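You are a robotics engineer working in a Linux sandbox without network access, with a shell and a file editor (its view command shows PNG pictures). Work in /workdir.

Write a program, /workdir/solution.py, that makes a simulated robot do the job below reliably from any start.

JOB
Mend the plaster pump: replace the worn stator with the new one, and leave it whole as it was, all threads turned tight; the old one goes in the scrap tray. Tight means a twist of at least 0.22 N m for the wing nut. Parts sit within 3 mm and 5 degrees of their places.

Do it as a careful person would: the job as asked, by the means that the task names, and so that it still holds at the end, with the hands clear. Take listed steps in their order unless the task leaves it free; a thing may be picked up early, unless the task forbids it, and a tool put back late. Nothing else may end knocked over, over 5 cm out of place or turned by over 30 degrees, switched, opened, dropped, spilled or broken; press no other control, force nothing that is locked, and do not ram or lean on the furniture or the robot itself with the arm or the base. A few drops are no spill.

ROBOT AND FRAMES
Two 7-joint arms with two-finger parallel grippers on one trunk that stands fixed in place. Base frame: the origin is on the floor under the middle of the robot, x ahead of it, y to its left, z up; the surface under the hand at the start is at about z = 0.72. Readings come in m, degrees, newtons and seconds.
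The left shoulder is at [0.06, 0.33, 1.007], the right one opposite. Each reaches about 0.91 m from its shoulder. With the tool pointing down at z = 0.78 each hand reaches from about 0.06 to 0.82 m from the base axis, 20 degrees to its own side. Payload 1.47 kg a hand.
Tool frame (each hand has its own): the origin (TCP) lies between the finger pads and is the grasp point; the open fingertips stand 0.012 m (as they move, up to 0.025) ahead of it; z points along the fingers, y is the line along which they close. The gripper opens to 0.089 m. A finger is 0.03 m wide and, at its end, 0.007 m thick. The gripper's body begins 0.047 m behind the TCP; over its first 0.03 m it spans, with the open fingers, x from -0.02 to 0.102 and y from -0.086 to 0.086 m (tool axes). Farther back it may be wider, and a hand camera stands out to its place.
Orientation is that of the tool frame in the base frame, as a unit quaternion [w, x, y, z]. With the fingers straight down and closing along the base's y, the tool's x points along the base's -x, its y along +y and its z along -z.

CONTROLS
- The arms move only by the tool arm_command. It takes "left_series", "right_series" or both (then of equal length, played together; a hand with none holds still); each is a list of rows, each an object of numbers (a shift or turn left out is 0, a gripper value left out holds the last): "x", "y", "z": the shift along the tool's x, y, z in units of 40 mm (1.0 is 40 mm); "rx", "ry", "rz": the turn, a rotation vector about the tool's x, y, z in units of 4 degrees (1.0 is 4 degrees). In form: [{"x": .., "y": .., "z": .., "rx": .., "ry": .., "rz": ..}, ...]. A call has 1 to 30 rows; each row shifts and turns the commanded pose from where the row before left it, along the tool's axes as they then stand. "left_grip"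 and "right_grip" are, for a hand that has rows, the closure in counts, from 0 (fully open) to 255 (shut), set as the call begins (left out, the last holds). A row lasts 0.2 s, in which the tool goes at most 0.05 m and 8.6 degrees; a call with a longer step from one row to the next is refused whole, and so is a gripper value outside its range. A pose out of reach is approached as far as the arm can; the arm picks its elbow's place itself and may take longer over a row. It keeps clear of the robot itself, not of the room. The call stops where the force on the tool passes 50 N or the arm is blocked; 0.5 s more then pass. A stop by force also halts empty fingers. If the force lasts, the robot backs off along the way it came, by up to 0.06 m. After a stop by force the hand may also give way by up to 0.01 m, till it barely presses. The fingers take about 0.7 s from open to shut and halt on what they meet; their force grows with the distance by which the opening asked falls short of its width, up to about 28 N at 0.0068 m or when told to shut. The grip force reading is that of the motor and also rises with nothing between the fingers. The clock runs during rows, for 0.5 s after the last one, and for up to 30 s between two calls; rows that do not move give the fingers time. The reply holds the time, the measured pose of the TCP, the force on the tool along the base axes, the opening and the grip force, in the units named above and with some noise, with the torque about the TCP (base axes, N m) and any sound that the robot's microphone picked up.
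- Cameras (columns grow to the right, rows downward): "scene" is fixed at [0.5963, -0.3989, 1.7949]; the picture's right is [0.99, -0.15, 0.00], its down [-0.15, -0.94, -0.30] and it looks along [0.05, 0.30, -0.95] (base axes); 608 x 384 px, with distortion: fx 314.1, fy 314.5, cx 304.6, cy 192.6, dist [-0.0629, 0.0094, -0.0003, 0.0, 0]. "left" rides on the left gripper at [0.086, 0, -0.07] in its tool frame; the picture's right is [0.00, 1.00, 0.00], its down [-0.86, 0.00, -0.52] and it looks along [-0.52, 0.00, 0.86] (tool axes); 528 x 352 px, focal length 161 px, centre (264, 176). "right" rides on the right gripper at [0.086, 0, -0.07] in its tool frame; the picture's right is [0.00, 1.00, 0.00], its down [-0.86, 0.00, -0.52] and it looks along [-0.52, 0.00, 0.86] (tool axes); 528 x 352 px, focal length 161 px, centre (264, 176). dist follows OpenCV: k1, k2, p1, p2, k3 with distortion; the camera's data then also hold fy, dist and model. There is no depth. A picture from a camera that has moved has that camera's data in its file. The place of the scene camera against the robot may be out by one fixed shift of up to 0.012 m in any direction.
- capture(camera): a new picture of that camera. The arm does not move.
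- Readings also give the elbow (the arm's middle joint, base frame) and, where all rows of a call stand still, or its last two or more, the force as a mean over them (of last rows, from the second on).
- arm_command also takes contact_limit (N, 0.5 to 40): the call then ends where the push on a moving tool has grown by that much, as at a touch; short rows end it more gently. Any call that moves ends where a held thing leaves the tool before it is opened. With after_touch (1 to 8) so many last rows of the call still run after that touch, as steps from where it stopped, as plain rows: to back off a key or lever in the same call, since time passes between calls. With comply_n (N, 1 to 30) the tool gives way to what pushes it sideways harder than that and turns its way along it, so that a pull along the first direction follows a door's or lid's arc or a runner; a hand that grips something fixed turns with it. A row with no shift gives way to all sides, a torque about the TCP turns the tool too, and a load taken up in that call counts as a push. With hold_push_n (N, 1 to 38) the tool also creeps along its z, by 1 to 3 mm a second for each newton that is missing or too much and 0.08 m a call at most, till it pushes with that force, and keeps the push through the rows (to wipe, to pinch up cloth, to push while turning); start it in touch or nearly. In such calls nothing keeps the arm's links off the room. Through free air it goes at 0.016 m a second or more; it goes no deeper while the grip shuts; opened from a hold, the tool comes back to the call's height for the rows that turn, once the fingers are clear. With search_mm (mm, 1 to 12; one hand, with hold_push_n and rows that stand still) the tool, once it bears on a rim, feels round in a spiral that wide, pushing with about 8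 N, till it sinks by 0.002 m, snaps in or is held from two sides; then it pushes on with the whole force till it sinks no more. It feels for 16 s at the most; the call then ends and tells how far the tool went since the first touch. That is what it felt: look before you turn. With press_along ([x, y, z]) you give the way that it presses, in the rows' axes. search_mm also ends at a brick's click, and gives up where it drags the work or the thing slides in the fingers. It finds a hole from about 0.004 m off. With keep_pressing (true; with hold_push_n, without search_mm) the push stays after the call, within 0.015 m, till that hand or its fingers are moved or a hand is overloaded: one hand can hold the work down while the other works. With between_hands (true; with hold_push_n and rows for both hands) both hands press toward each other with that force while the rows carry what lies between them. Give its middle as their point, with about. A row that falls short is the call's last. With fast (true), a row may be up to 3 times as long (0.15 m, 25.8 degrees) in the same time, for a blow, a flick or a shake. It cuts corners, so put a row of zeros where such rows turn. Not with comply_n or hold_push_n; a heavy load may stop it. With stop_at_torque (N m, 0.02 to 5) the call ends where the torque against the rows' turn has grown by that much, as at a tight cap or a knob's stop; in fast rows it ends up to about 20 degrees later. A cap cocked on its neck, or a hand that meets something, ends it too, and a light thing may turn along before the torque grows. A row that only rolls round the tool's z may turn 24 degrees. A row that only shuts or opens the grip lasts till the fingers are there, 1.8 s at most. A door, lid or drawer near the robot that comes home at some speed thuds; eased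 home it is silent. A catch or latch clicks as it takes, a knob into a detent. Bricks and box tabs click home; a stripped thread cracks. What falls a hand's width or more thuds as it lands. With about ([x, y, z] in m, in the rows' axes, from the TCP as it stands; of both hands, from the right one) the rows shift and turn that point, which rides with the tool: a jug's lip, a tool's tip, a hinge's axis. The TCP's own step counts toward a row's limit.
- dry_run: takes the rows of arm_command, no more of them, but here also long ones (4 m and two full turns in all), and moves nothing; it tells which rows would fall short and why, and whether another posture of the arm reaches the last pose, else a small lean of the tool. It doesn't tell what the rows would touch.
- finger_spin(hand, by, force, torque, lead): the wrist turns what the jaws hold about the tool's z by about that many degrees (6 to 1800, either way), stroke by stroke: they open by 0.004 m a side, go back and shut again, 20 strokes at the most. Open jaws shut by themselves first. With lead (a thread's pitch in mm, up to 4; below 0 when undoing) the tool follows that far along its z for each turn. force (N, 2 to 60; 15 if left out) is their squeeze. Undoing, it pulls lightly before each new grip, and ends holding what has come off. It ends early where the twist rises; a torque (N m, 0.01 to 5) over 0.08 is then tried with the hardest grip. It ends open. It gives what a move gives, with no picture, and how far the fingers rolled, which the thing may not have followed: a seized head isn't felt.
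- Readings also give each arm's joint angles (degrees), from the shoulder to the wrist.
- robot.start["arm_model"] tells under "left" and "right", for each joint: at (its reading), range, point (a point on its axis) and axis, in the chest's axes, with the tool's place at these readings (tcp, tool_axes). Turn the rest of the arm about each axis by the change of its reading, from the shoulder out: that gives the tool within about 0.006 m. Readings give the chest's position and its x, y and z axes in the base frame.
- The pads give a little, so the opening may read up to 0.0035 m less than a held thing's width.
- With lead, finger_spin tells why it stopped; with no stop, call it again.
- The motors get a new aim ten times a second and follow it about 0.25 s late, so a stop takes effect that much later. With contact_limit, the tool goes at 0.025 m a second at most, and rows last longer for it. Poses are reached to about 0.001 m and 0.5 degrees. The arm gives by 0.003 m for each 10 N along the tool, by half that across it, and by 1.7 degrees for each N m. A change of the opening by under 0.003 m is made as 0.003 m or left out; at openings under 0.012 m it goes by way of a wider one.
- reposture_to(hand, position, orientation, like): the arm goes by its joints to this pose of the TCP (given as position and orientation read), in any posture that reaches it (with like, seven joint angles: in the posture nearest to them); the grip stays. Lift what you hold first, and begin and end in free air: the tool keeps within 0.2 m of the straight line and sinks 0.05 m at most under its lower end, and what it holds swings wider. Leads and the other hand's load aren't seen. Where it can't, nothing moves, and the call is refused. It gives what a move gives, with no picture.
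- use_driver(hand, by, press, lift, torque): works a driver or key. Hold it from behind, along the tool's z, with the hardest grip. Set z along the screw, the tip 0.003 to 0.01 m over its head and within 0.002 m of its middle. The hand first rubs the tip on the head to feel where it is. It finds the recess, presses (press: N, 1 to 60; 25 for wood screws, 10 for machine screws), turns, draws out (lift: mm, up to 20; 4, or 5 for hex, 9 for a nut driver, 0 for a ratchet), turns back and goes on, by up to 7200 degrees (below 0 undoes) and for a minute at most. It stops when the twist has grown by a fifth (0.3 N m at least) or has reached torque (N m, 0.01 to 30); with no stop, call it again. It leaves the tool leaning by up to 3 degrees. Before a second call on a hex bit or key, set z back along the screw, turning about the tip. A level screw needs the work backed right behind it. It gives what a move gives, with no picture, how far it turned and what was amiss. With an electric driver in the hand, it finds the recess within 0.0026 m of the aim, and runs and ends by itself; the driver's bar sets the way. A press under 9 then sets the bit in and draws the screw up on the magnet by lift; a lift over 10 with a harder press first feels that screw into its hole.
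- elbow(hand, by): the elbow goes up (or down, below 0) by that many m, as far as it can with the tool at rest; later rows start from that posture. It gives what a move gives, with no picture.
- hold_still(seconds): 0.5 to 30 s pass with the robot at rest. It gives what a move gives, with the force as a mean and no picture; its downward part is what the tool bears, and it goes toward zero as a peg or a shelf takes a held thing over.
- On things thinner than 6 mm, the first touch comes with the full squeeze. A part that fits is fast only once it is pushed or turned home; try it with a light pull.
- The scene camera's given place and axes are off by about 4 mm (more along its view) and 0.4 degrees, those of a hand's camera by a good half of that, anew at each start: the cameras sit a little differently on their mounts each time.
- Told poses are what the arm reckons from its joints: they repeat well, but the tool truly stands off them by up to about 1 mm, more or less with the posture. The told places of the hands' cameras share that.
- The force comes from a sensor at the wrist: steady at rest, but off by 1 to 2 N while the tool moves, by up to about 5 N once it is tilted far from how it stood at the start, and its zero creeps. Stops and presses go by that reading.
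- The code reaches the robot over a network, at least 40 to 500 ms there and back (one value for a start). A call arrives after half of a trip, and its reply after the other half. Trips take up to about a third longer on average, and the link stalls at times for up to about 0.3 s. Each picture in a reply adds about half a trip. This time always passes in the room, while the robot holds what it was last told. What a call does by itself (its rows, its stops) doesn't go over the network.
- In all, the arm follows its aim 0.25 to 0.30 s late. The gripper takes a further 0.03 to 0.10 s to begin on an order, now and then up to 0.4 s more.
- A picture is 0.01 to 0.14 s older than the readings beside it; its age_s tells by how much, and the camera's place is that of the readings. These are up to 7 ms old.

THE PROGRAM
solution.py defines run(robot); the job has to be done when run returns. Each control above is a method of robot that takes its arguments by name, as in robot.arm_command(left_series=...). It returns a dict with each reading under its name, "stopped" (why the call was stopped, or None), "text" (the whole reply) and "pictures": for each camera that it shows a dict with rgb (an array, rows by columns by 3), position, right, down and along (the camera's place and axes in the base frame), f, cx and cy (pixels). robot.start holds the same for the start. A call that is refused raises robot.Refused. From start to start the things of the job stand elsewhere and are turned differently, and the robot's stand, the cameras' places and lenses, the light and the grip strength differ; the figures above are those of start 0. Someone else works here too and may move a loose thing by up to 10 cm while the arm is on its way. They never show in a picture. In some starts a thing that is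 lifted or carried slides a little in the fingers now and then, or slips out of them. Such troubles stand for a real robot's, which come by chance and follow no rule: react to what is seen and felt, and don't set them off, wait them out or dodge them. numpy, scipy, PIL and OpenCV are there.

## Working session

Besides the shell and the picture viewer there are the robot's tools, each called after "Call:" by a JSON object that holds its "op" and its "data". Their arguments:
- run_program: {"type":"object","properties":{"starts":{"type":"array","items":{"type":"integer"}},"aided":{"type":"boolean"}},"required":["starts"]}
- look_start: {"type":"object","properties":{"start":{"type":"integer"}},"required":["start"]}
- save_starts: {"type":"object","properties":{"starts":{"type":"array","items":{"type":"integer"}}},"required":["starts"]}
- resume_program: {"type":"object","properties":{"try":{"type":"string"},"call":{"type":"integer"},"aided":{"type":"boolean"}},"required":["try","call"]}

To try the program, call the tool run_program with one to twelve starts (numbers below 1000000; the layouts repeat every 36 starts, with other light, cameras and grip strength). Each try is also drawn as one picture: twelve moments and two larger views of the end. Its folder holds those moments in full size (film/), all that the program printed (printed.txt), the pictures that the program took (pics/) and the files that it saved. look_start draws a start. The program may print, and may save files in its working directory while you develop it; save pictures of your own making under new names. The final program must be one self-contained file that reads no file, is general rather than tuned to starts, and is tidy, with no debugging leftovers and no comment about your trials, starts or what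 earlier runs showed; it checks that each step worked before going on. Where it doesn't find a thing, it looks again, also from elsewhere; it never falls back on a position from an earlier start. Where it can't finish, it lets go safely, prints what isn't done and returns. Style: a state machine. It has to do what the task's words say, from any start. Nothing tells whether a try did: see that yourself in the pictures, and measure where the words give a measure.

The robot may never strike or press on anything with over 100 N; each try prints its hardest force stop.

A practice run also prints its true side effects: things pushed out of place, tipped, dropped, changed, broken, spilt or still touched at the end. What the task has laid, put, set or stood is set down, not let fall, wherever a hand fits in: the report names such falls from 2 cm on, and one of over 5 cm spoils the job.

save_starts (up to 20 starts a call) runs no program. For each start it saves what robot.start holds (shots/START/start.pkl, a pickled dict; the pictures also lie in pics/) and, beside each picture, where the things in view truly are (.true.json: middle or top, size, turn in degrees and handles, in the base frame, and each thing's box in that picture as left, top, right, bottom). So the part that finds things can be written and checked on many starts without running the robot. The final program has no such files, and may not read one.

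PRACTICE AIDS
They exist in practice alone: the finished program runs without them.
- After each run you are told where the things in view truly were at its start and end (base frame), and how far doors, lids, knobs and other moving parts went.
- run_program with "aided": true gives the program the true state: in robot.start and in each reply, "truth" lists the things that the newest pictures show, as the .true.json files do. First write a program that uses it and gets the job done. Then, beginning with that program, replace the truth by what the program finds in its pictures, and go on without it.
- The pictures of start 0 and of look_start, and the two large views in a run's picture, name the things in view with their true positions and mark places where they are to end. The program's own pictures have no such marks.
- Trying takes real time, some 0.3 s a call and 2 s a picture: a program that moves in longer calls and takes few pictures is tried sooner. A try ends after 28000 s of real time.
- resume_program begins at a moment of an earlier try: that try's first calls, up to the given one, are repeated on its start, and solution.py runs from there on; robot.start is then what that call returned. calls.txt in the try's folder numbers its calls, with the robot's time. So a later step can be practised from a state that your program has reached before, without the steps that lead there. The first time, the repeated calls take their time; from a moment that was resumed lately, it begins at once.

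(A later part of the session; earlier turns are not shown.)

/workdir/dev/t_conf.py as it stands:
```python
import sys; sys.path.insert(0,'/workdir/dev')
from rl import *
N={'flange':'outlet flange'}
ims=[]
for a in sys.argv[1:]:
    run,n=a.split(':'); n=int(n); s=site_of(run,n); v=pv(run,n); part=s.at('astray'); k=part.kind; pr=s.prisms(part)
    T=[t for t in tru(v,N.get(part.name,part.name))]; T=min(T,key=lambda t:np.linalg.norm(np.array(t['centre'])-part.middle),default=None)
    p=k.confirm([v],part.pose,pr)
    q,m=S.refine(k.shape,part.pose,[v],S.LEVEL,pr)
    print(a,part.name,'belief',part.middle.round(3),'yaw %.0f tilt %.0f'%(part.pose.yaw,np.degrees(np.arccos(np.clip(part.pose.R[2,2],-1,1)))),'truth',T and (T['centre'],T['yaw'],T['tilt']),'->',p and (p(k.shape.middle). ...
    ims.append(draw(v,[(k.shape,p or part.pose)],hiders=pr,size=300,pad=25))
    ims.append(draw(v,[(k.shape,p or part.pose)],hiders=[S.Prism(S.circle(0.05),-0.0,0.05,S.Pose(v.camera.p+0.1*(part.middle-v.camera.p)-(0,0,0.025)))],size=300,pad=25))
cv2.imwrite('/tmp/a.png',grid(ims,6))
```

```bash
cd /workdir; sed -n '122,340p' runs/027_start135/log.txt | grep -v 'scan/roll\|pause' | sed -E 's/J \[[^]]*\]//; s/, /,/g' | cut -c1-150 | grep -v 'scan/look' | head -90; cd dev;  OMP_NUM_THREADS=1 python3 t_conf.py 027_start135:95 027_start132:$(grep -B1 '!!! stand_up: the wing nut is not where' ../runs/027_start132/log.txt | grep PIC | cut -d' ' -f1 | head -1)
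```

```text
!!! inject wing nut 10 26
84 t254 unscrew_nut/park/put_down/travel r26 [0.6449,0.3023,0.9557] h33.0 l1 F [0.2,-0.4,-0.1] T-0.01 o0.0000  INJECTED DROP 
      # {'wing ': [([0.565,0.242,0.731],-59.0,0),([0.641,0.315,0.739],50.0,0)]}
!!! unscrew_nut: the part slipped out of the fingers
86 t257 recover/back_off r1 [0.6445,0.3025,0.97] h33.0 l1 F [0.2,-0.5,-0.3] T-0.01 o0.0240   
87 t261 look_for_part/find/scan/travel r15 [0.647,0.3041,0.9701] h117.6 l0 F [-0.1,-0.1,0.1] T-0.01 o0.0240   
94 t302 stand_up/pick/close_in/travel r19 [0.6475,0.3116,0.8056] h-41.8 l15 F [-0.5,0.9,-0.5] T0.01 o0.0888   
95 stand_up/pick/close_in/look PIC
!!! stand_up: the wing nut is not where it was
96 t303 recover/back_off r2 [0.6551,0.3042,0.8439] h-41.8 l15 F [-0.3,0.3,-0.5] T-0.01 o0.0888   
97 t308 look_for_part/find/scan/travel r18 [0.6388,0.3177,0.9703] h-121.1 l1 F [-0.6,0.4,0.1] T-0.01 o0.0888   
104 t343 look_for_part/find/scan/travel r9 [0.4693,0.3939,0.9695] h129.0 l0 F [-0.1,0.2,0.3] T-0.01 o0.0888   
111 t382 look_for_part/find/scan/travel r10 [0.5652,0.1666,0.9695] h-137.9 l0 F [-0.3,0.3,0.5] T-0.01 o0.0888   
118 t421 look_for_part/find/scan/travel r10 [0.5191,0.4157,0.9698] h130.6 l0 F [-0.5,-0.2,0.5] T-0.01 o0.0888   
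125 t459 look_for_part/find/scan/travel r8 [0.364,0.3655,0.9696] h-113.1 l1 F [-0.4,0.1,0.2] T-0.01 o0.0888   
132 t499 look_for_part/find/scan/travel r12 [0.6881,0.3636,0.9709] h123.1 l0 F [-0.6,-0.2,0.6] T-0.01 o0.0888   
139 t534 look_for_part/find/scan/travel r6 [0.639,0.3176,0.97] h-120.9 l0 F [-0.5,0.3,0.6] T-0.01 o0.0888   
146 t567 choose/stow/feel r6 [0.6387,0.3177,1.0006] h118.6 l0 F [-0.6,0.2,0.4] T0.00 o0.0888   
147 t574 choose/stow r16 [0.5094,0.3197,1.0797] h118.6 l0 F [-0.6,0.3,-0.2] T0.00 o0.0888   
148 t577 choose/stow/home r0 [0.2999,0.3602,1.1999] h7.3 l0 F [-0.6,0.4,0.3] T0.00 o0.0888   
149 t582 stand_up/pick/close_in/travel r17 [0.649,0.3107,0.8061] h-40.6 l15 F [-0.5,0.5,0.4] T-0.01 o0.0888   
150 stand_up/pick/close_in/look PIC
!!! stand_up: the wing nut is not where it was
151 t584 recover/back_off r2 [0.6562,0.3046,0.8434] h-40.6 l15 F [-0.3,0.4,-0.2] T0.00 o0.0888   
152 t589 look_for_part/find/scan/travel r18 [0.6407,0.3179,0.9695] h-121.3 l0 F [-0.5,0.4,0.4] T-0.01 o0.0888   
159 t625 look_for_part/find/scan/travel r9 [0.4682,0.3899,0.9694] h128.0 l0 F [-0.5,-0.2,0.2] T-0.01 o0.0888   
166 t664 look_for_part/find/scan/travel r10 [0.5654,0.166,0.9692] h-138.1 l0 F [-0.5,0.3,-0.2] T-0.01 o0.0888   
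173 t702 look_for_part/find/scan/travel r10 [0.5203,0.4048,0.9701] h129.0 l0 F [-0.5,0.6,0.2] T-0.01 o0.0888   
180 t741 look_for_part/find/scan/travel r8 [0.3649,0.3658,0.9696] h-113.7 l0 F [-0.5,0.5,0.3] T-0.02 o0.0888   
187 t779 look_for_part/find/scan/travel r12 [0.689,0.3624,0.9694] h123.0 l0 F [-0.9,0.8,0.9] T-0.03 o0.0888   
194 t816 look_for_part/find/scan/travel r6 [0.6401,0.3156,0.9695] h-121.3 l0 F [-0.8,0.5,0.6] T-0.02 o0.0888   
201 t851 choose/stow/feel r6 [0.6401,0.3158,1.0] h118.2 l0 F [-0.5,0.7,0.6] T-0.01 o0.0888   
202 t858 choose/stow r16 [0.5097,0.3188,1.0794] h118.2 l0 F [-0.6,0.9,0.3] T-0.02 o0.0888   
203 t862 choose/stow/home r0 [0.2999,0.3596,1.1996] h7.1 l0 F [-0.4,0.1,0.3] T-0.02 o0.0888   
204 t866 stand_up/pick/close_in/travel r17 [0.4897,0.4607,0.864] h90.2 l0 F [-0.5,0.3,1.0] T-0.01 o0.0888   
205 stand_up/pick/close_in/look PIC
206 t868 stand_up/pick/close_in/align r1 [0.4904,0.4601,0.8637] h90.2 l0 F [-1.2,0.5,0.6] T-0.02 o0.0888   
207 t869 stand_up/pick/close_in/align r1 [0.4928,0.4602,0.8649] h89.7 l1 F [-0.9,0.6,0.9] T-0.02 o0.0888   
209 t873 stand_up/pick/close_in r12 [0.4923,0.4608,0.8047] h89.7 l1 F [-0.8,0.6,1.0] T-0.02 o0.0739   
211 t877 stand_up/pick/feel r7 [0.4924,0.4604,0.8351] h89.7 l1 F [-0.5,0.4,-3.7] T-0.02 o0.0483   
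      # {'new s': [([0.492,0.459,0.8],-74.0,0)]}
213 t886 stand_up/park/put_down/travel r29 [0.4652,0.2159,0.8493] h-30.3 l1 F [-0.7,0.7,-3.7] T-0.02 o0.0483   
      # {'new s': [([0.464,0.216,0.815],166.0,0)]}
214 stand_up/park/put_down/measure_load/look PIC
      # {'new s': [([0.464,0.216,0.814],166.0,0)]}
215 t887 stand_up/park/put_down/align r1 [0.4661,0.2134,0.8347] h-30.3 l1 F [-0.9,0.8,-3.2] T-0.01 o0.0483   
      # {'new s': [([0.465,0.214,0.8],166.0,0)]}
216 t888 stand_up/park/put_down/align r1 [0.4668,0.2148,0.834] h-30.3 l1 F [-0.6,0.8,-3.0] T-0.02 o0.0483   
      # {'new s': [([0.466,0.215,0.799],166.0,0)]}
217 t893 stand_up/park/put_down/feel r28 [0.4674,0.2149,0.8045] h-30.3 l1 F [-0.9,0.5,-2.3] T-0.01 o0.0483  stopped in row 18 (left hand): the force o
      # {'new s': [([0.467,0.215,0.77],166.0,0)]}
      # {'new s': [([0.467,0.215,0.77],165.0,0)]}
219 t896 stand_up/park/put_down/let_go/back_off r3 [0.4656,0.2152,0.8645] h-30.5 l1 F [-0.8,0.7,0.6] T-0.03 o0.0720   
220 t903 stand_up/pick/close_in/travel r28 [0.439,0.4008,0.9147] h125.7 l30 F [-0.4,0.6,0.4] T-0.02 o0.0720   
221 t908 stand_up/pick/close_in/travel r21 [0.4382,0.401,0.8105] h125.7 l30 F [-0.6,0.8,0.7] T-0.02 o0.0720   
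222 stand_up/pick/close_in/look PIC
!!! stand_up: the wing nut is not where it was
223 t909 recover/back_off r2 [0.4266,0.4168,0.8445] h125.8 l30 F [-0.4,0.5,0.6] T-0.02 o0.0720   
224 t912 look_for_part/find/scan/travel r10 [0.4561,0.3763,0.9703] h126.5 l0 F [-0.9,0.9,0.9] T-0.02 o0.0720   
231 t948 look_for_part/find/scan/travel r10 [0.5655,0.166,0.9709] h-138.2 l0 F [-0.9,0.4,0.8] T-0.02 o0.0888   
238 t986 look_for_part/find/scan/travel r8 [0.6397,0.3154,0.971] h118.5 l0 F [-0.4,0.3,0.4] T-0.03 o0.0888   
245 t1025 look_for_part/find/scan/travel r11 [0.365,0.3659,0.9701] h-113.8 l1 F [-0.1,0.3,0.3] T-0.01 o0.0888   
252 t1064 look_for_part/find/scan/travel r12 [0.6893,0.3624,0.9713] h122.8 l0 F [-0.2,0.6,0.2] T-0.03 o0.0888   
259 t1100 look_for_part/find/scan/travel r8 [0.5643,0.4655,0.9702] h-105.3 l0 F [-0.1,1.0,0.4] T-0.01 o0.0888   
266 t1132 look_for_part/find/scan/travel r11 [0.6685,0.1687,0.9708] h105.1 l0 F [-0.4,0.1,0.3] T-0.01 o0.0888   
273 t1166 look_for_part/find/scan/travel r12 [0.6703,0.4902,0.9707] h-105.5 l0 F [0.0,0.9,0.2] T-0.02 o0.0888   
280 t1199 choose/stow/feel r6 [0.6697,0.4901,1.0005] h134.5 l0 F [-0.4,0.8,0.0] T-0.02 o0.0888   
281 t1208 choose/stow r20 [0.4954,0.4445,1.0799] h134.4 l0 F [-0.3,0.9,0.1] T-0.02 o0.0888   
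282 t1211 choose/stow/home r0 [0.3008,0.3595,1.1999] h7.0 l0 F [-0.6,0.7,0.4] T-0.02 o0.0888   
!!! stand_up: the wing nut lies where the hand cannot get at it
!!! not done: worn stator in the tray,new stator fitted,nuts tight
283 t1212 give_up/feel r1 [0.3008,0.3593,1.2001] h7.1 l0 F [-0.6,0.7,0.6] T-0.02 o0.0888   
027_start135:95 wing nut belief [0.64  0.318 0.732] yaw 48 tilt 180 truth ([0.641, 0.315, 0.739], 50.0, 0) -> None m0.32 s0.04 p0.46
027_start132:74 wing nut belief [0.561 0.378 0.728] yaw -51 tilt 90 truth ([0.563, 0.377, 0.728], 130.0, 90) -> None m0.54 s0.13 p0.28
```

View /tmp/a.png

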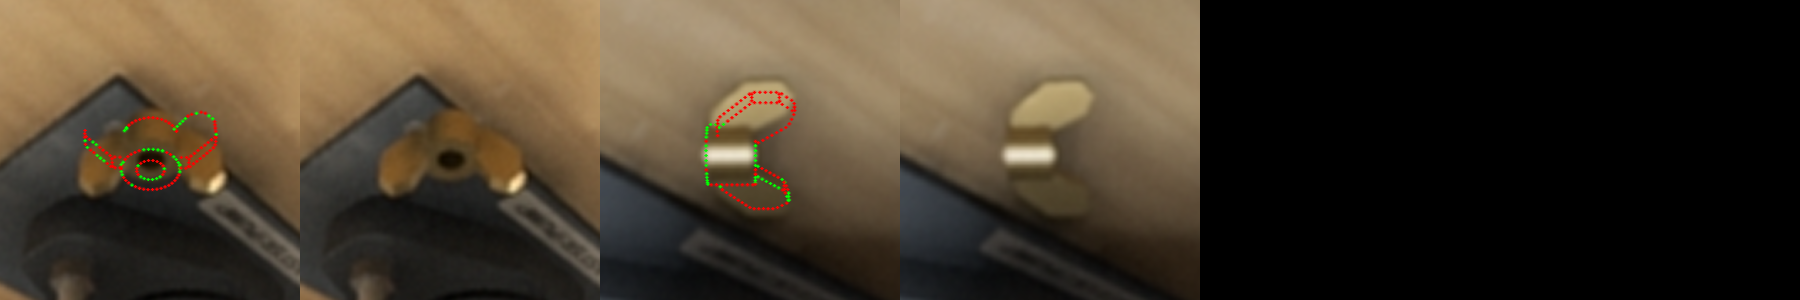

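```bash
cd /workdir/dev; OMP_NUM_THREADS=1 python3 t_dbg.py 027_start135:88 0.3; cp /tmp/a.png /tmp/b.png;  OMP_NUM_THREADS=1 python3 t_dbg.py 027_start135:98 0.3
```

```text
[89, 91, 93] wing nut dict_keys([(0.565, 0.242, 0.731), (0.641, 0.315, 0.739)]) [0.64680181 0.30494988 1.03816868]
 spot [0.638 0.314 0.72 ]
  fit 0.19 [0.638 0.317 0.731] tilt 168 yaw 44 m0.82 s0.27 p1.14 edges [10, 130, 151] of 490 n 1
  fit 0.15 [0.638 0.316 0.729] tilt 171 yaw 22 m0.81 s0.26 p0.98 edges [0, 120, 154] of 490 n 1
  fit 0.20 [0.638 0.318 0.73 ] tilt 165 yaw 57 m0.84 s0.27 p1.09 edges [16, 125, 158] of 490 n 1
  fit 0.10 [0.639 0.316 0.729] tilt 172 yaw 174 m0.71 s0.23 p0.84 edges [0, 120, 152] of 490 n 1
  fit 0.23 [0.638 0.317 0.73 ] tilt 167 yaw 45 m0.84 s0.28 p1.15 edges [9, 124, 151] of 490 n 20
   kept 5
 spot [0.639 0.313 0.728]
  fit 0.15 [0.64  0.316 0.739] tilt 2 yaw 51 m0.86 s0.20 p1.05 edges [32, 152, 161] of 490 n 1
  fit 0.15 [0.64  0.316 0.739] tilt 2 yaw 51 m0.86 s0.20 p1.05 edges [32, 152, 161] of 490 n 20
  fit 0.13 [0.639 0.317 0.737] tilt 167 yaw 39 m0.79 s0.24 p1.06 edges [21, 163, 145] of 490 n 1
  fit 0.09 [0.64  0.314 0.734] tilt 178 yaw 11 m0.69 s0.22 p0.93 edges [12, 133, 149] of 490 n 1
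  fit 0.12 [0.639 0.317 0.738] tilt 171 yaw 52 m0.75 s0.22 p1.03 edges [36, 147, 145] of 490 n 1
  fit 0.13 [0.639 0.317 0.737] tilt 167 yaw 39 m0.79 s0.24 p1.06 edges [21, 163, 145] of 490 n 20
  fit 0.05 [0.648 0.319 0.735] tilt 87 yaw -133 m0.64 s0.20 p0.61 edges [51, 162, 128] of 490 n 1
  fit 0.05 [0.625 0.315 0.736] tilt 30 yaw -172 m0.61 s0.18 p0.70 edges [7, 174, 172] of 490 n 1
   kept 8
 spot [0.622 0.305 0.72 ]
  fit 0.06 [0.626 0.317 0.729] tilt 77 yaw 175 m0.68 s0.20 p0.67 edges [13, 118, 135] of 490 n 1
  fit 0.06 [0.625 0.317 0.729] tilt 77 yaw 175 m0.65 s0.22 p0.65 edges [12, 136, 138] of 490 n 1
  fit 0.06 [0.624 0.317 0.73 ] tilt 77 yaw 173 m0.65 s0.21 p0.65 edges [13, 132, 141] of 490 n 20
  fit 0.06 [0.635 0.319 0.724] tilt 98 yaw -106 m0.67 s0.21 p0.85 edges [18, 99, 99] of 490 n 1
  fit 0.04 [0.625 0.315 0.735] tilt 30 yaw -173 m0.61 s0.18 p0.68 edges [7, 174, 172] of 490 n 1
  fit 0.05 [0.625 0.315 0.735] tilt 31 yaw -172 m0.61 s0.18 p0.71 edges [7, 173, 172] of 490 n 20
   kept 5
 spot [0.467 0.384 0.72 ]
  fit 0.08 [0.473 0.394 0.729] tilt 91 yaw 47 m0.61 s0.31 p0.74 edges [17, 0, 85] of 490 n 20
  fit 0.11 [0.473 0.394 0.731] tilt 86 yaw 46 m0.67 s0.29 p0.71 edges [21, 0, 78] of 490 n 1
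   kept 2
 spot [0.621 0.313 0.728]
   kept 0
 spot [0.47  0.38  0.728]
   kept 0
-> [0.63760138 0.31700889 0.7315    ]
[99, 101, 103] wing nut dict_keys([(0.565, 0.242, 0.731), (0.641, 0.315, 0.739)]) [0.63907229 0.31874505 1.03802309]
 spot [0.632 0.312 0.72 ]
  fit 0.14 [0.64  0.317 0.736] tilt 5 yaw 52 m0.82 s0.22 p0.97 edges [163, 146, 0] of 490 n 1
  fit 0.17 [0.64  0.319 0.73 ] tilt 169 yaw 56 m0.81 s0.30 p0.91 edges [135, 127, 0] of 490 n 1
  fit 0.15 [0.641 0.318 0.729] tilt 169 yaw 36 m0.81 s0.24 p0.96 edges [130, 135, 0] of 490 n 1
  fit 0.12 [0.639 0.317 0.729] tilt 175 yaw 20 m0.79 s0.24 p0.88 edges [136, 117, 0] of 490 n 1
  fit 0.07 [0.641 0.318 0.73 ] tilt 170 yaw 74 m0.70 s0.20 p0.66 edges [133, 166, 0] of 490 n 1
  fit 0.20 [0.641 0.319 0.73 ] tilt 167 yaw 52 m0.85 s0.28 p0.91 edges [133, 156, 0] of 490 n 20
  fit 0.05 [0.633 0.318 0.727] tilt 84 yaw -112 m0.61 s0.20 p0.68 edges [96, 103, 0] of 490 n 1
  fit 0.09 [0.639 0.318 0.734] tilt 36 yaw 39 m0.76 s0.20 p0.86 edges [158, 179, 0] of 490 n 1
  fit 0.11 [0.64  0.317 0.737] tilt 24 yaw 54 m0.79 s0.23 p0.86 edges [182, 154, 7] of 490 n 1
   kept 9
 spot [0.637 0.313 0.728]
  fit 0.15 [0.64  0.317 0.738] tilt 3 yaw 50 m0.84 s0.22 p0.97 edges [153, 149, 0] of 490 n 1
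  fit 0.11 [0.64  0.317 0.737] tilt 175 yaw 51 m0.70 s0.23 p0.95 edges [139, 141, 0] of 490 n 1
  fit 0.08 [0.638 0.313 0.737] tilt 175 yaw 3 m0.73 s0.20 p0.74 edges [172, 147, 0] of 490 n 1
  fit 0.12 [0.64  0.317 0.737] tilt 174 yaw 52 m0.74 s0.23 p0.94 edges [149, 141, 0] of 490 n 20
  fit 0.12 [0.639 0.317 0.738] tilt 29 yaw 48 m0.80 s0.22 p0.85 edges [183, 185, 7] of 490 n 1
  fit 0.08 [0.639 0.318 0.735] tilt 34 yaw 26 m0.69 s0.22 p0.83 edges [164, 181, 0] of 490 n 1
  fit 0.13 [0.639 0.317 0.737] tilt 31 yaw 47 m0.78 s0.25 p0.83 edges [184, 183, 4] of 490 n 20
   kept 7
 spot [0.466 0.379 0.72 ]
  fit 0.22 [0.482 0.387 0.735] tilt 91 yaw 0 m0.70 s0.49 p0.94 edges [88, 0, 49] of 490 n 20
  fit 0.26 [0.482 0.387 0.734] tilt 91 yaw 1 m0.76 s0.47 p0.94 edges [83, 0, 40] of 490 n 20
   kept 0
 spot [0.468 0.376 0.728]
  fit 0.18 [0.477 0.385 0.743] tilt 121 yaw 49 m0.72 s0.37 p1.16 edges [77, 0, 21] of 490 n 1
  fit 0.12 [0.476 0.388 0.737] tilt 121 yaw 36 m0.65 s0.26 p1.07 edges [76, 0, 48] of 490 n 20
   kept 2
 spot [0.646 0.325 0.72 ]
  fit 0.14 [0.64  0.317 0.736] tilt 5 yaw 52 m0.82 s0.22 p0.97 edges [163, 146, 0] of 490 n 1
  fit 0.14 [0.64  0.317 0.737] tilt 5 yaw 51 m0.84 s0.22 p0.97 edges [172, 150, 0] of 490 n 20
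  fit 0.17 [0.64  0.319 0.73 ] tilt 169 yaw 56 m0.81 s0.30 p0.91 edges [135, 127, 0] of 490 n 1
  fit 0.15 [0.641 0.318 0.729] tilt 169 yaw 36 m0.81 s0.24 p0.96 edges [130, 135, 0] of 490 n 1
  fit 0.07 [0.641 0.318 0.73 ] tilt 170 yaw 74 m0.70 s0.20 p0.66 edges [133, 166, 0] of 490 n 1
  fit 0.11 [0.639 0.315 0.73 ] tilt 172 yaw 3 m0.74 s0.26 p0.78 edges [171, 138, 0] of 490 n 1
  fit 0.20 [0.641 0.319 0.73 ] tilt 167 yaw 52 m0.85 s0.28 p0.91 edges [133, 156, 0] of 490 n 20
  fit 0.05 [0.633 0.318 0.727] tilt 84 yaw -112 m0.61 s0.20 p0.68 edges [96, 103, 0] of 490 n 1
   kept 8
 spot [0.5   0.452 0.82 ]
   kept 0
-> [0.64085383 0.3189414  0.7315    ]
```

```bash
cd /workdir; for f in runs/0{19,20,21,22,23,24,25,26,27}*/log.txt; do awk -v r=$(basename $(dirname $f)) '/!!! inject (wing|new|worn|flange)/{inj=1} /^      #/{last=$0} /!!!.*slipped/{ if(!inj){ print r, $0, "|", prev, "|", last }; inj=0} /^[0-9]/{prev=$1" "$3" "$5 $6 $7}' $f; done | cut -c1-260; ls runs | cut -c1-3 | uniq -c
```

```text
020_start22 !!! unscrew_nut: the part slipped out of the fingers | 51 unscrew_nut/park/put_down/travel [0.5915,0.5915,0.9276] |       # {'wing ': [([0.592, 0.593, 0.731], 31.0, 0), ([0.573, 0.465, 0.867], 0.0, 0)]}
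020_start25 !!! unscrew_nut: the part slipped out of the fingers | 44 unscrew_nut/park/put_down/travel [0.6126,-0.1503,0.9434] |       # {'wing ': [([0.614, -0.135, 0.868], 77.0, 0), ([0.699, -0.182, 0.867], -45.0, 0)]}
020_start26 !!! fit_stator: the part slipped out of the fingers | 132 fit_stator/fit/over_seat/travel [0.6511,0.0556,0.9491] |       # {'new s': [([0.742, 0.073, 0.745], 116.0, 90)]}
021_start25 !!! fit_flange: the part slipped in the fingers | 186 fit_flange/fit/pick/feel [0.477,-0.216,0.7754] |       # {'outle': [([0.471, -0.216, 0.747], -6.0, 0)]}
021_start25 !!! start_nut: the part slipped out of the fingers | 226 start_nut/pick/feel [0.605,-0.2669,0.7883] |       # {'wing ': [([0.603, -0.257, 0.731], -78.0, 0), ([0.71, -0.3, 0.731], -30.0, 0)]}
021_start25 !!! start_nut: the part slipped out of the fingers | 244 start_nut/travel [0.6095,-0.1906,0.95] |       # {'wing ': [([0.609, -0.201, 0.731], -11.0, 0), ([0.71, -0.3, 0.731], -30.0, 0)]}
021_start25 !!! start_nut: the part slipped in the fingers | 389 start_nut/park/put_down/feel [0.6039,-0.2641,0.7666] |       # {'wing ': [([0.617, -0.264, 0.731], 0.0, 0), ([0.71, -0.3, 0.731], -30.0, 0)]}
021_start25 !!! recover: the part slipped out of the fingers | 390 recover/feel [0.6034,-0.2645,0.8065] |       # {'wing ': [([0.62, -0.264, 0.731], 0.0, 0), ([0.71, -0.3, 0.731], -30.0, 0)]}
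021_start25 !!! start_nut: the part slipped out of the fingers | 465 start_nut/travel [0.7039,-0.2395,0.9295] |       # {'wing ': [([0.617, -0.1, 0.867], -68.0, 0), ([0.707, -0.253, 0.731], 23.0, 0)]}
021_start26 !!! scrap_stator: the part slipped out of the fingers | 106 scrap_stator/travel [0.6159,0.2176,0.9675] |       # {'worn ': [([0.615, 0.215, 0.796], 0.0, 0)]}
021_start27 !!! lift_flange: the part slipped out of the fingers | 93 lift_flange/park/put_down/travel [0.5131,0.2578,0.9052] |       # {'outle': [([0.531, 0.271, 0.748], 10.0, 3)], 'wing ': [([0.577, 0.235, 0.728], -28.0, 90), ([0.666, 0.239, 0.731], -29.0, 0
021_start30 !!! fit_flange: the part slipped in the fingers | 185 fit_flange/fit/pick/feel [0.623,-0.3534,0.769] |       # {'outle': [([0.622, -0.353, 0.747], -27.0, 0)]}
021_start30 !!! start_nut: the part slipped in the fingers | 658 start_nut/park/put_down/feel [0.6045,-0.2635,0.7684] |       # {'wing ': [([0.604, -0.264, 0.731], -180.0, 0), ([0.711, -0.295, 0.731], -23.0, 0)]}
021_start30 !!! recover: the part slipped out of the fingers | 659 recover/feel [0.6045,-0.2634,0.8086] |       # {'wing ': [([0.604, -0.264, 0.731], -180.0, 0), ([0.711, -0.295, 0.731], -23.0, 0)]}
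021_start30 !!! start_nut: the part slipped in the fingers | 1034 start_nut/pick/feel [0.5684,-0.2325,0.7835] |       # {'wing ': [([0.568, -0.228, 0.731], 180.0, 0), ([0.711, -0.295, 0.731], -23.0, 0)]}
021_start30 !!! recover: the part slipped out of the fingers | 1035 recover/feel [0.5685,-0.2322,0.8236] |       # {'wing ': [([0.568, -0.228, 0.731], 180.0, 0), ([0.711, -0.295, 0.731], -23.0, 0)]}
021_start30 !!! start_nut: the part slipped out of the fingers | 1661 start_nut/park/put_down/align [0.5688,-0.2343,0.7842] |       # {'wing ': [([0.568, -0.229, 0.731], -180.0, 0), ([0.711, -0.295, 0.731], -23.0, 0)]}
021_start30 !!! start_nut: the part slipped out of the fingers | 1690 start_nut/park/put_down/travel [0.5745,-0.2464,0.792] |       # {'wing ': [([0.586, -0.246, 0.731], 179.0, 0), ([0.711, -0.295, 0.731], -23.0, 0)]}
021_start30 !!! start_nut: the part slipped out of the fingers | 1730 start_nut/pick/feel [0.5863,-0.2824,0.7772] |       # {'wing ': [([0.586, -0.283, 0.731], -120.0, 0), ([0.711, -0.295, 0.731], -23.0, 0)]}
021_start30 !!! start_nut: the part slipped out of the fingers | 1792 start_nut/travel [0.7065,-0.2585,0.9286] |       # {'wing ': [([0.617, -0.1, 0.867], 113.0, 0), ([0.709, -0.275, 0.731], 1.0, 0)]}
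021_start32 !!! retrieve: the part slipped in the fingers | 118 retrieve/pick/feel [0.4644,0.2876,0.7771] |       # {'wing ': [([0.539, 0.292, 0.731], -120.0, 0), ([0.462, 0.285, 0.756], 34.0, 91)]}
023_start101 !!! fit_flange: the part slipped in the fingers | 144 fit_flange/fit/over_seat/travel [0.6542,-0.1553,0.9094] |       # {'outle': [([0.658, -0.163, 0.882], -77.0, 15)]}
023_start102 !!! start_nut: the part slipped out of the fingers | 160 start_nut/pick/feel [0.605,-0.2654,0.7883] |       # {'wing ': [([0.603, -0.273, 0.731], -92.0, 0), ([0.711, -0.3, 0.731], -30.0, 0)]}
023_start104 !!! lift_flange: the part slipped in the fingers | 98 lift_flange/park/put_down/travel [0.6275,0.4238,0.9197] |       # {'outle': [([0.614, 0.419, 0.874], 0.0, 12)], 'worn ': [([0.615, 0.414, 0.796], 0.0, 0)]}
023_start104 !!! recover: the part slipped out of the fingers | 99 recover/feel [0.6275,0.4196,0.9245] |       # {'outle': [([0.615, 0.415, 0.869], 0.0, 0)]}
023_start104 !!! start_nut: the part slipped out of the fingers | 224 start_nut/pick/feel [0.4426,0.315,0.7833] |       # {'wing ': [([0.557, 0.415, 0.867], 100.0, 0), ([0.445, 0.317, 0.731], -61.0, 0)]}
024_start112 !!! recover: the part slipped out of the fingers | 47 recover/feel [0.6157,-0.1011,0.9302] |       # {'wing ': [([0.617, -0.1, 0.875], 122.0, 0), ([0.699, -0.182, 0.867], -45.0, 0)]}
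024_start112 !!! stand_up: the part slipped in the fingers | 73 stand_up/pick/feel [0.6215,-0.1003,0.9099] |       # {'wing ': [([0.616, -0.101, 0.9], -156.0, 1), ([0.699, -0.182, 0.867], -45.0, 0)]}
024_start112 !!! scrap_stator: the part slipped out of the fingers | 209 scrap_stator/travel [0.6573,-0.1424,0.9594] |       # {'worn ': [([0.657, -0.141, 0.796], -45.0, 0)]}
024_start112 !!! stand_up: the part slipped out of the fingers | 272 stand_up/park/put_down/travel [0.6452,-0.3432,0.8593] |       # {'new s': [([0.642, -0.334, 0.771], -102.0, 178)]}
024_start116 !!! start_nut: the part slipped out of the fingers | 264 start_nut/travel [0.6601,0.2917,0.9378] |       # {'wing ': [([0.507, 0.415, 0.867], -89.0, 0), ([0.662, 0.291, 0.731], -29.0, 0)]}
024_start117 !!! stand_up: the part slipped out of the fingers | 189 stand_up/park/put_down/travel [0.4586,-0.1211,0.8648] |       # {'wing ': [([0.532, -0.201, 0.731], 146.0, 0), ([0.416, -0.119, 0.728], -159.0, 90)]}
024_start117 !!! stand_up: the part slipped out of the fingers | 373 stand_up/pick/pause [0.479,-0.0713,0.7764] |       # {'wing ': [([0.532, -0.201, 0.731], 146.0, 0), ([0.479, -0.072, 0.728], -107.0, 90)]}
024_start117 !!! stand_up: the part slipped out of the fingers | 413 stand_up/park/put_down/align [0.4615,-0.1232,0.7752] |       # {'wing ': [([0.532, -0.201, 0.731], 146.0, 0), ([0.455, -0.127, 0.728], -145.0, 90)]}
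024_start117 !!! stand_up: the part slipped out of the fingers | 453 stand_up/park/put_down/travel [0.4827,-0.1149,0.8634] |       # {'wing ': [([0.532, -0.201, 0.731], 146.0, 0), ([0.4, -0.099, 0.732], 156.0, 176)]}
024_start122 !!! lift_flange: the part slipped out of the fingers | 101 lift_flange/park/put_down/travel [0.5406,0.2151,0.888] |       # {'outle': [([0.535, 0.142, 0.747], -10.0, 0)]}
024_start122 !!! start_nut: the part slipped out of the fingers | 221 start_nut/pick/feel [0.5407,0.2664,0.7878] |       # {'wing ': [([0.514, 0.256, 0.728], 131.0, 90), ([0.64, 0.29, 0.731], -30.0, 0)]}
024_start122 !!! recover: the part slipped out of the fingers | 281 recover/park/put_down/travel [0.6372,0.1534,0.8634] |       # {'wing ': [([0.736, 0.182, 0.728], 25.0, 90), ([0.64, 0.29, 0.731], -30.0, 0)]}
024_start122 !!! stand_up: the part slipped out of the fingers | 373 stand_up/pick/feel [0.7125,0.3394,0.768] |       # {'wing ': [([0.712, 0.338, 0.728], 4.0, 90), ([0.64, 0.29, 0.731], -30.0, 0)]}
024_start122 !!! start_nut: the part slipped out of the fingers | 407 start_nut/travel [0.5409,0.2878,0.8834] |       # {'wing ': [([0.542, 0.287, 0.731], 177.0, 0), ([0.64, 0.29, 0.731], -30.0, 0)]}
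027_start132 !!! stand_up: the part slipped out of the fingers | 195 stand_up/park/put_down/travel [0.5371,0.3076,0.8726] |       # {'wing ': [([0.601, 0.323, 0.728], 81.0, 90), ([0.573, 0.465, 0.867], 0.0, 0)]}
027_start132 !!! unscrew_nut: the part slipped out of the fingers | 391 unscrew_nut/park/put_down/travel [0.6489,0.548,0.9445] |       # {'wing ': [([0.687, 0.461, 0.731], 147.0, 0), ([0.64, 0.533, 0.731], 34.0, 0)]}
027_start132 !!! start_nut: the part slipped out of the fingers | 507 start_nut/travel [0.6871,0.4609,0.9508] |       # {'wing ': [([0.699, 0.495, 0.728], 146.0, 90), ([0.64, 0.533, 0.731], 34.0, 0)]}
      1 003
      1 004
      1 005
      1 006
      1 007
      1 008
      1 009
      1 010
      1 011
      1 012
      1 013
      1 014
      4 015
      1 016
      4 017
      8 018
      8 019
      8 020
      8 021
      8 022
     12 023
     12 024
      1 025
      4 026
     12 027awk: fatal: cannot open file `runs/025*/log.txt' for reading: No such file or directory
basename: extra operand ‘runs/026_start202’
Try 'basename --help' for more information.
awk: fatal: cannot open file `runs/026*/log.txt' for reading: No such file or directory
```

```bash
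cd /workdir; C=$(for f in runs/0{23,24,27}*/log.txt; do r=$(basename $(dirname $f)); grep -B2 '!!!.*is not where it was' $f | grep 'close_in/look PIC' | awk -v r=$r '{print r":"$1}'; done); echo $C | wc -w; cd dev; OMP_NUM_THREADS=1 python3 t_conf.py $C | cut -c1-220
```

```text
35
023_start101:162 flange belief [ 0.559 -0.254  0.747] yaw 122 tilt 0 truth ([0.499, -0.265, 0.747], -61.0, 0) -> None m0.11 s0.05 p0.00
023_start105:137 flange belief [ 0.411 -0.14   0.747] yaw 60 tilt 0 truth ([0.472, -0.182, 0.747], 64.0, 0) -> None m0.10 s0.09 p0.00
024_start114:258 wing nut belief [ 0.619 -0.356  0.732] yaw -120 tilt 0 truth ([0.574, -0.34, 0.731], -119.0, 0) -> None m0.05 s-0.02 p0.00
024_start117:594 wing nut belief [ 0.465 -0.209  0.732] yaw 150 tilt 0 truth ([0.532, -0.201, 0.731], 146.0, 0) -> None m0.00 s-0.00 p0.00
024_start119:236 wing nut belief [0.637 0.185 0.731] yaw -60 tilt 0 truth ([0.612, 0.19, 0.731], -60.0, 0) -> None m0.04 s0.00 p-0.29
024_start120:197 flange belief [ 0.392 -0.213  0.747] yaw -60 tilt 0 truth ([0.464, -0.229, 0.747], -60.0, 0) -> None m0.06 s0.03 p0.33
024_start122:292 wing nut belief [0.735 0.185 0.728] yaw 21 tilt 90 truth ([0.736, 0.182, 0.728], 25.0, 90) -> None m0.52 s0.13 p1.41
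024_start123:123 new stator belief [0.698 0.326 0.77 ] yaw 0 tilt 0 truth ([0.724, 0.404, 0.77], 77.0, 0) -> None m0.08 s0.05 p0.00
024_start123:230 wing nut belief [0.55  0.364 0.734] yaw 27 tilt 90 truth ([0.548, 0.355, 0.728], -26.0, 90) -> None m0.52 s0.01 p-0.41
024_start123:458 wing nut belief [0.538 0.362 0.728] yaw -50 tilt 120 truth ([0.548, 0.355, 0.728], -26.0, 90) -> None m0.49 s0.17 p-0.57
027_start124:133 new stator belief [ 0.757 -0.378  0.77 ] yaw 0 tilt 0 truth ([0.785, -0.323, 0.77], -31.0, 0) -> None m0.01 s-0.02 p0.00
027_start125:190 wing nut belief [ 0.569 -0.302  0.732] yaw -90 tilt 0 truth ([0.546, -0.309, 0.731], -52.0, 0) -> None m0.02 s0.02 p-0.26
027_start126:146 flange belief [0.642 0.02  0.747] yaw -0 tilt 0 truth ([0.615, 0.039, 0.747], -1.0, 0) -> None m0.08 s-0.04 p0.29
027_start127:129 wing nut belief [ 0.749 -0.283  0.728] yaw -17 tilt 90 truth ([0.746, -0.289, 0.728], 51.0, 90) -> None m0.39 s0.16 p0.36
027_start128:242 flange belief [ 0.64  -0.406  0.747] yaw -30 tilt 0 truth ([0.714, -0.402, 0.747], -37.0, 0) -> None m0.08 s0.03 p0.29
027_start129:193 flange belief [0.57  0.259 0.954] yaw 2 tilt 0 truth ([0.618, 0.447, 0.744], -115.0, 111) -> None m0.25 s0.01 p0.00
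027_start129:210 flange belief [0.609 0.258 0.953] yaw -3 tilt 0 truth ([0.618, 0.447, 0.744], -115.0, 111) -> None m0.26 s0.07 p0.25
027_start129:227 flange belief [0.607 0.271 0.952] yaw 2 tilt 0 truth ([0.618, 0.447, 0.744], -115.0, 111) -> None m0.17 s-0.06 p0.14
027_start129:247 flange belief [0.569 0.248 0.948] yaw 1 tilt 0 truth ([0.618, 0.447, 0.744], -115.0, 111) -> None m0.25 s-0.04 p0.33
027_start129:264 flange belief [0.663 0.26  0.953] yaw 0 tilt 0 truth ([0.618, 0.447, 0.744], -115.0, 111) -> None m0.22 s0.01 p0.25
027_start129:282 flange belief [0.611 0.264 0.954] yaw -6 tilt 0 truth ([0.618, 0.447, 0.744], -115.0, 111) -> None m0.24 s-0.03 p0.12
027_start130:317 wing nut belief [0.564 0.591 0.732] yaw 90 tilt 0 truth ([0.575, 0.532, 0.731], 17.0, 0) -> None m0.00 s-0.01 p-0.03
027_start131:241 wing nut belief [0.468 0.16  0.731] yaw 0 tilt 0 truth ([0.507, 0.199, 0.731], 27.0, 0) -> None m0.00 s0.01 p0.00
027_start132:74 wing nut belief [0.561 0.378 0.728] yaw -51 tilt 90 truth ([0.563, 0.377, 0.728], 130.0, 90) -> None m0.54 s0.13 p0.28
027_start132:128 wing nut belief [0.711 0.294 0.728] yaw -121 tilt 90 truth ([0.712, 0.295, 0.728], 58.0, 90) -> None m0.53 s0.29 p1.53
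027_start132:138 wing nut belief [0.712 0.294 0.728] yaw -122 tilt 90 truth ([0.712, 0.295, 0.728], 58.0, 90) -> None m0.54 s0.22 p0.11
027_start132:211 wing nut belief [0.598 0.324 0.728] yaw 75 tilt 120 truth ([0.601, 0.323, 0.728], 81.0, 90) -> None m0.37 s0.18 p0.21
027_start132:221 wing nut belief [0.598 0.324 0.728] yaw 74 tilt 120 truth ([0.601, 0.323, 0.728], 81.0, 90) -> None m0.52 s0.16 p0.83
027_start132:283 wing nut belief [0.309 0.55  0.733] yaw 9 tilt 90 truth ([0.573, 0.465, 0.867], 0.0, 0) -> None m0.31 s0.12 p0.67
027_start132:300 wing nut belief [0.597 0.317 0.728] yaw 152 tilt 90 truth ([0.601, 0.323, 0.728], 81.0, 90) -> None m0.41 s0.21 p0.99
027_start133:145 flange belief [ 0.481 -0.212  0.747] yaw 0 tilt 0 truth ([0.429, -0.178, 0.747], 2.0, 0) -> None m0.05 s-0.08 p0.25
027_start134:216 flange belief [ 0.473 -0.034  0.747] yaw -60 tilt 0 truth ([0.441, 0.039, 0.747], -61.0, 0) -> None m0.07 s-0.01 p0.50
027_start135:95 wing nut belief [0.64  0.318 0.732] yaw 48 tilt 180 truth ([0.641, 0.315, 0.739], 50.0, 0) -> None m0.32 s0.04 p0.46
027_start135:150 wing nut belief [0.641 0.318 0.732] yaw 50 tilt 180 truth ([0.641, 0.315, 0.739], 50.0, 0) -> None m0.28 s0.01 p0.48
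027_start135:222 wing nut belief [0.456 0.377 0.736] yaw -9 tilt 120 truth ([0.565, 0.242, 0.731], -59.0, 0) -> None m0.25 s-0.16 p-0.49
```

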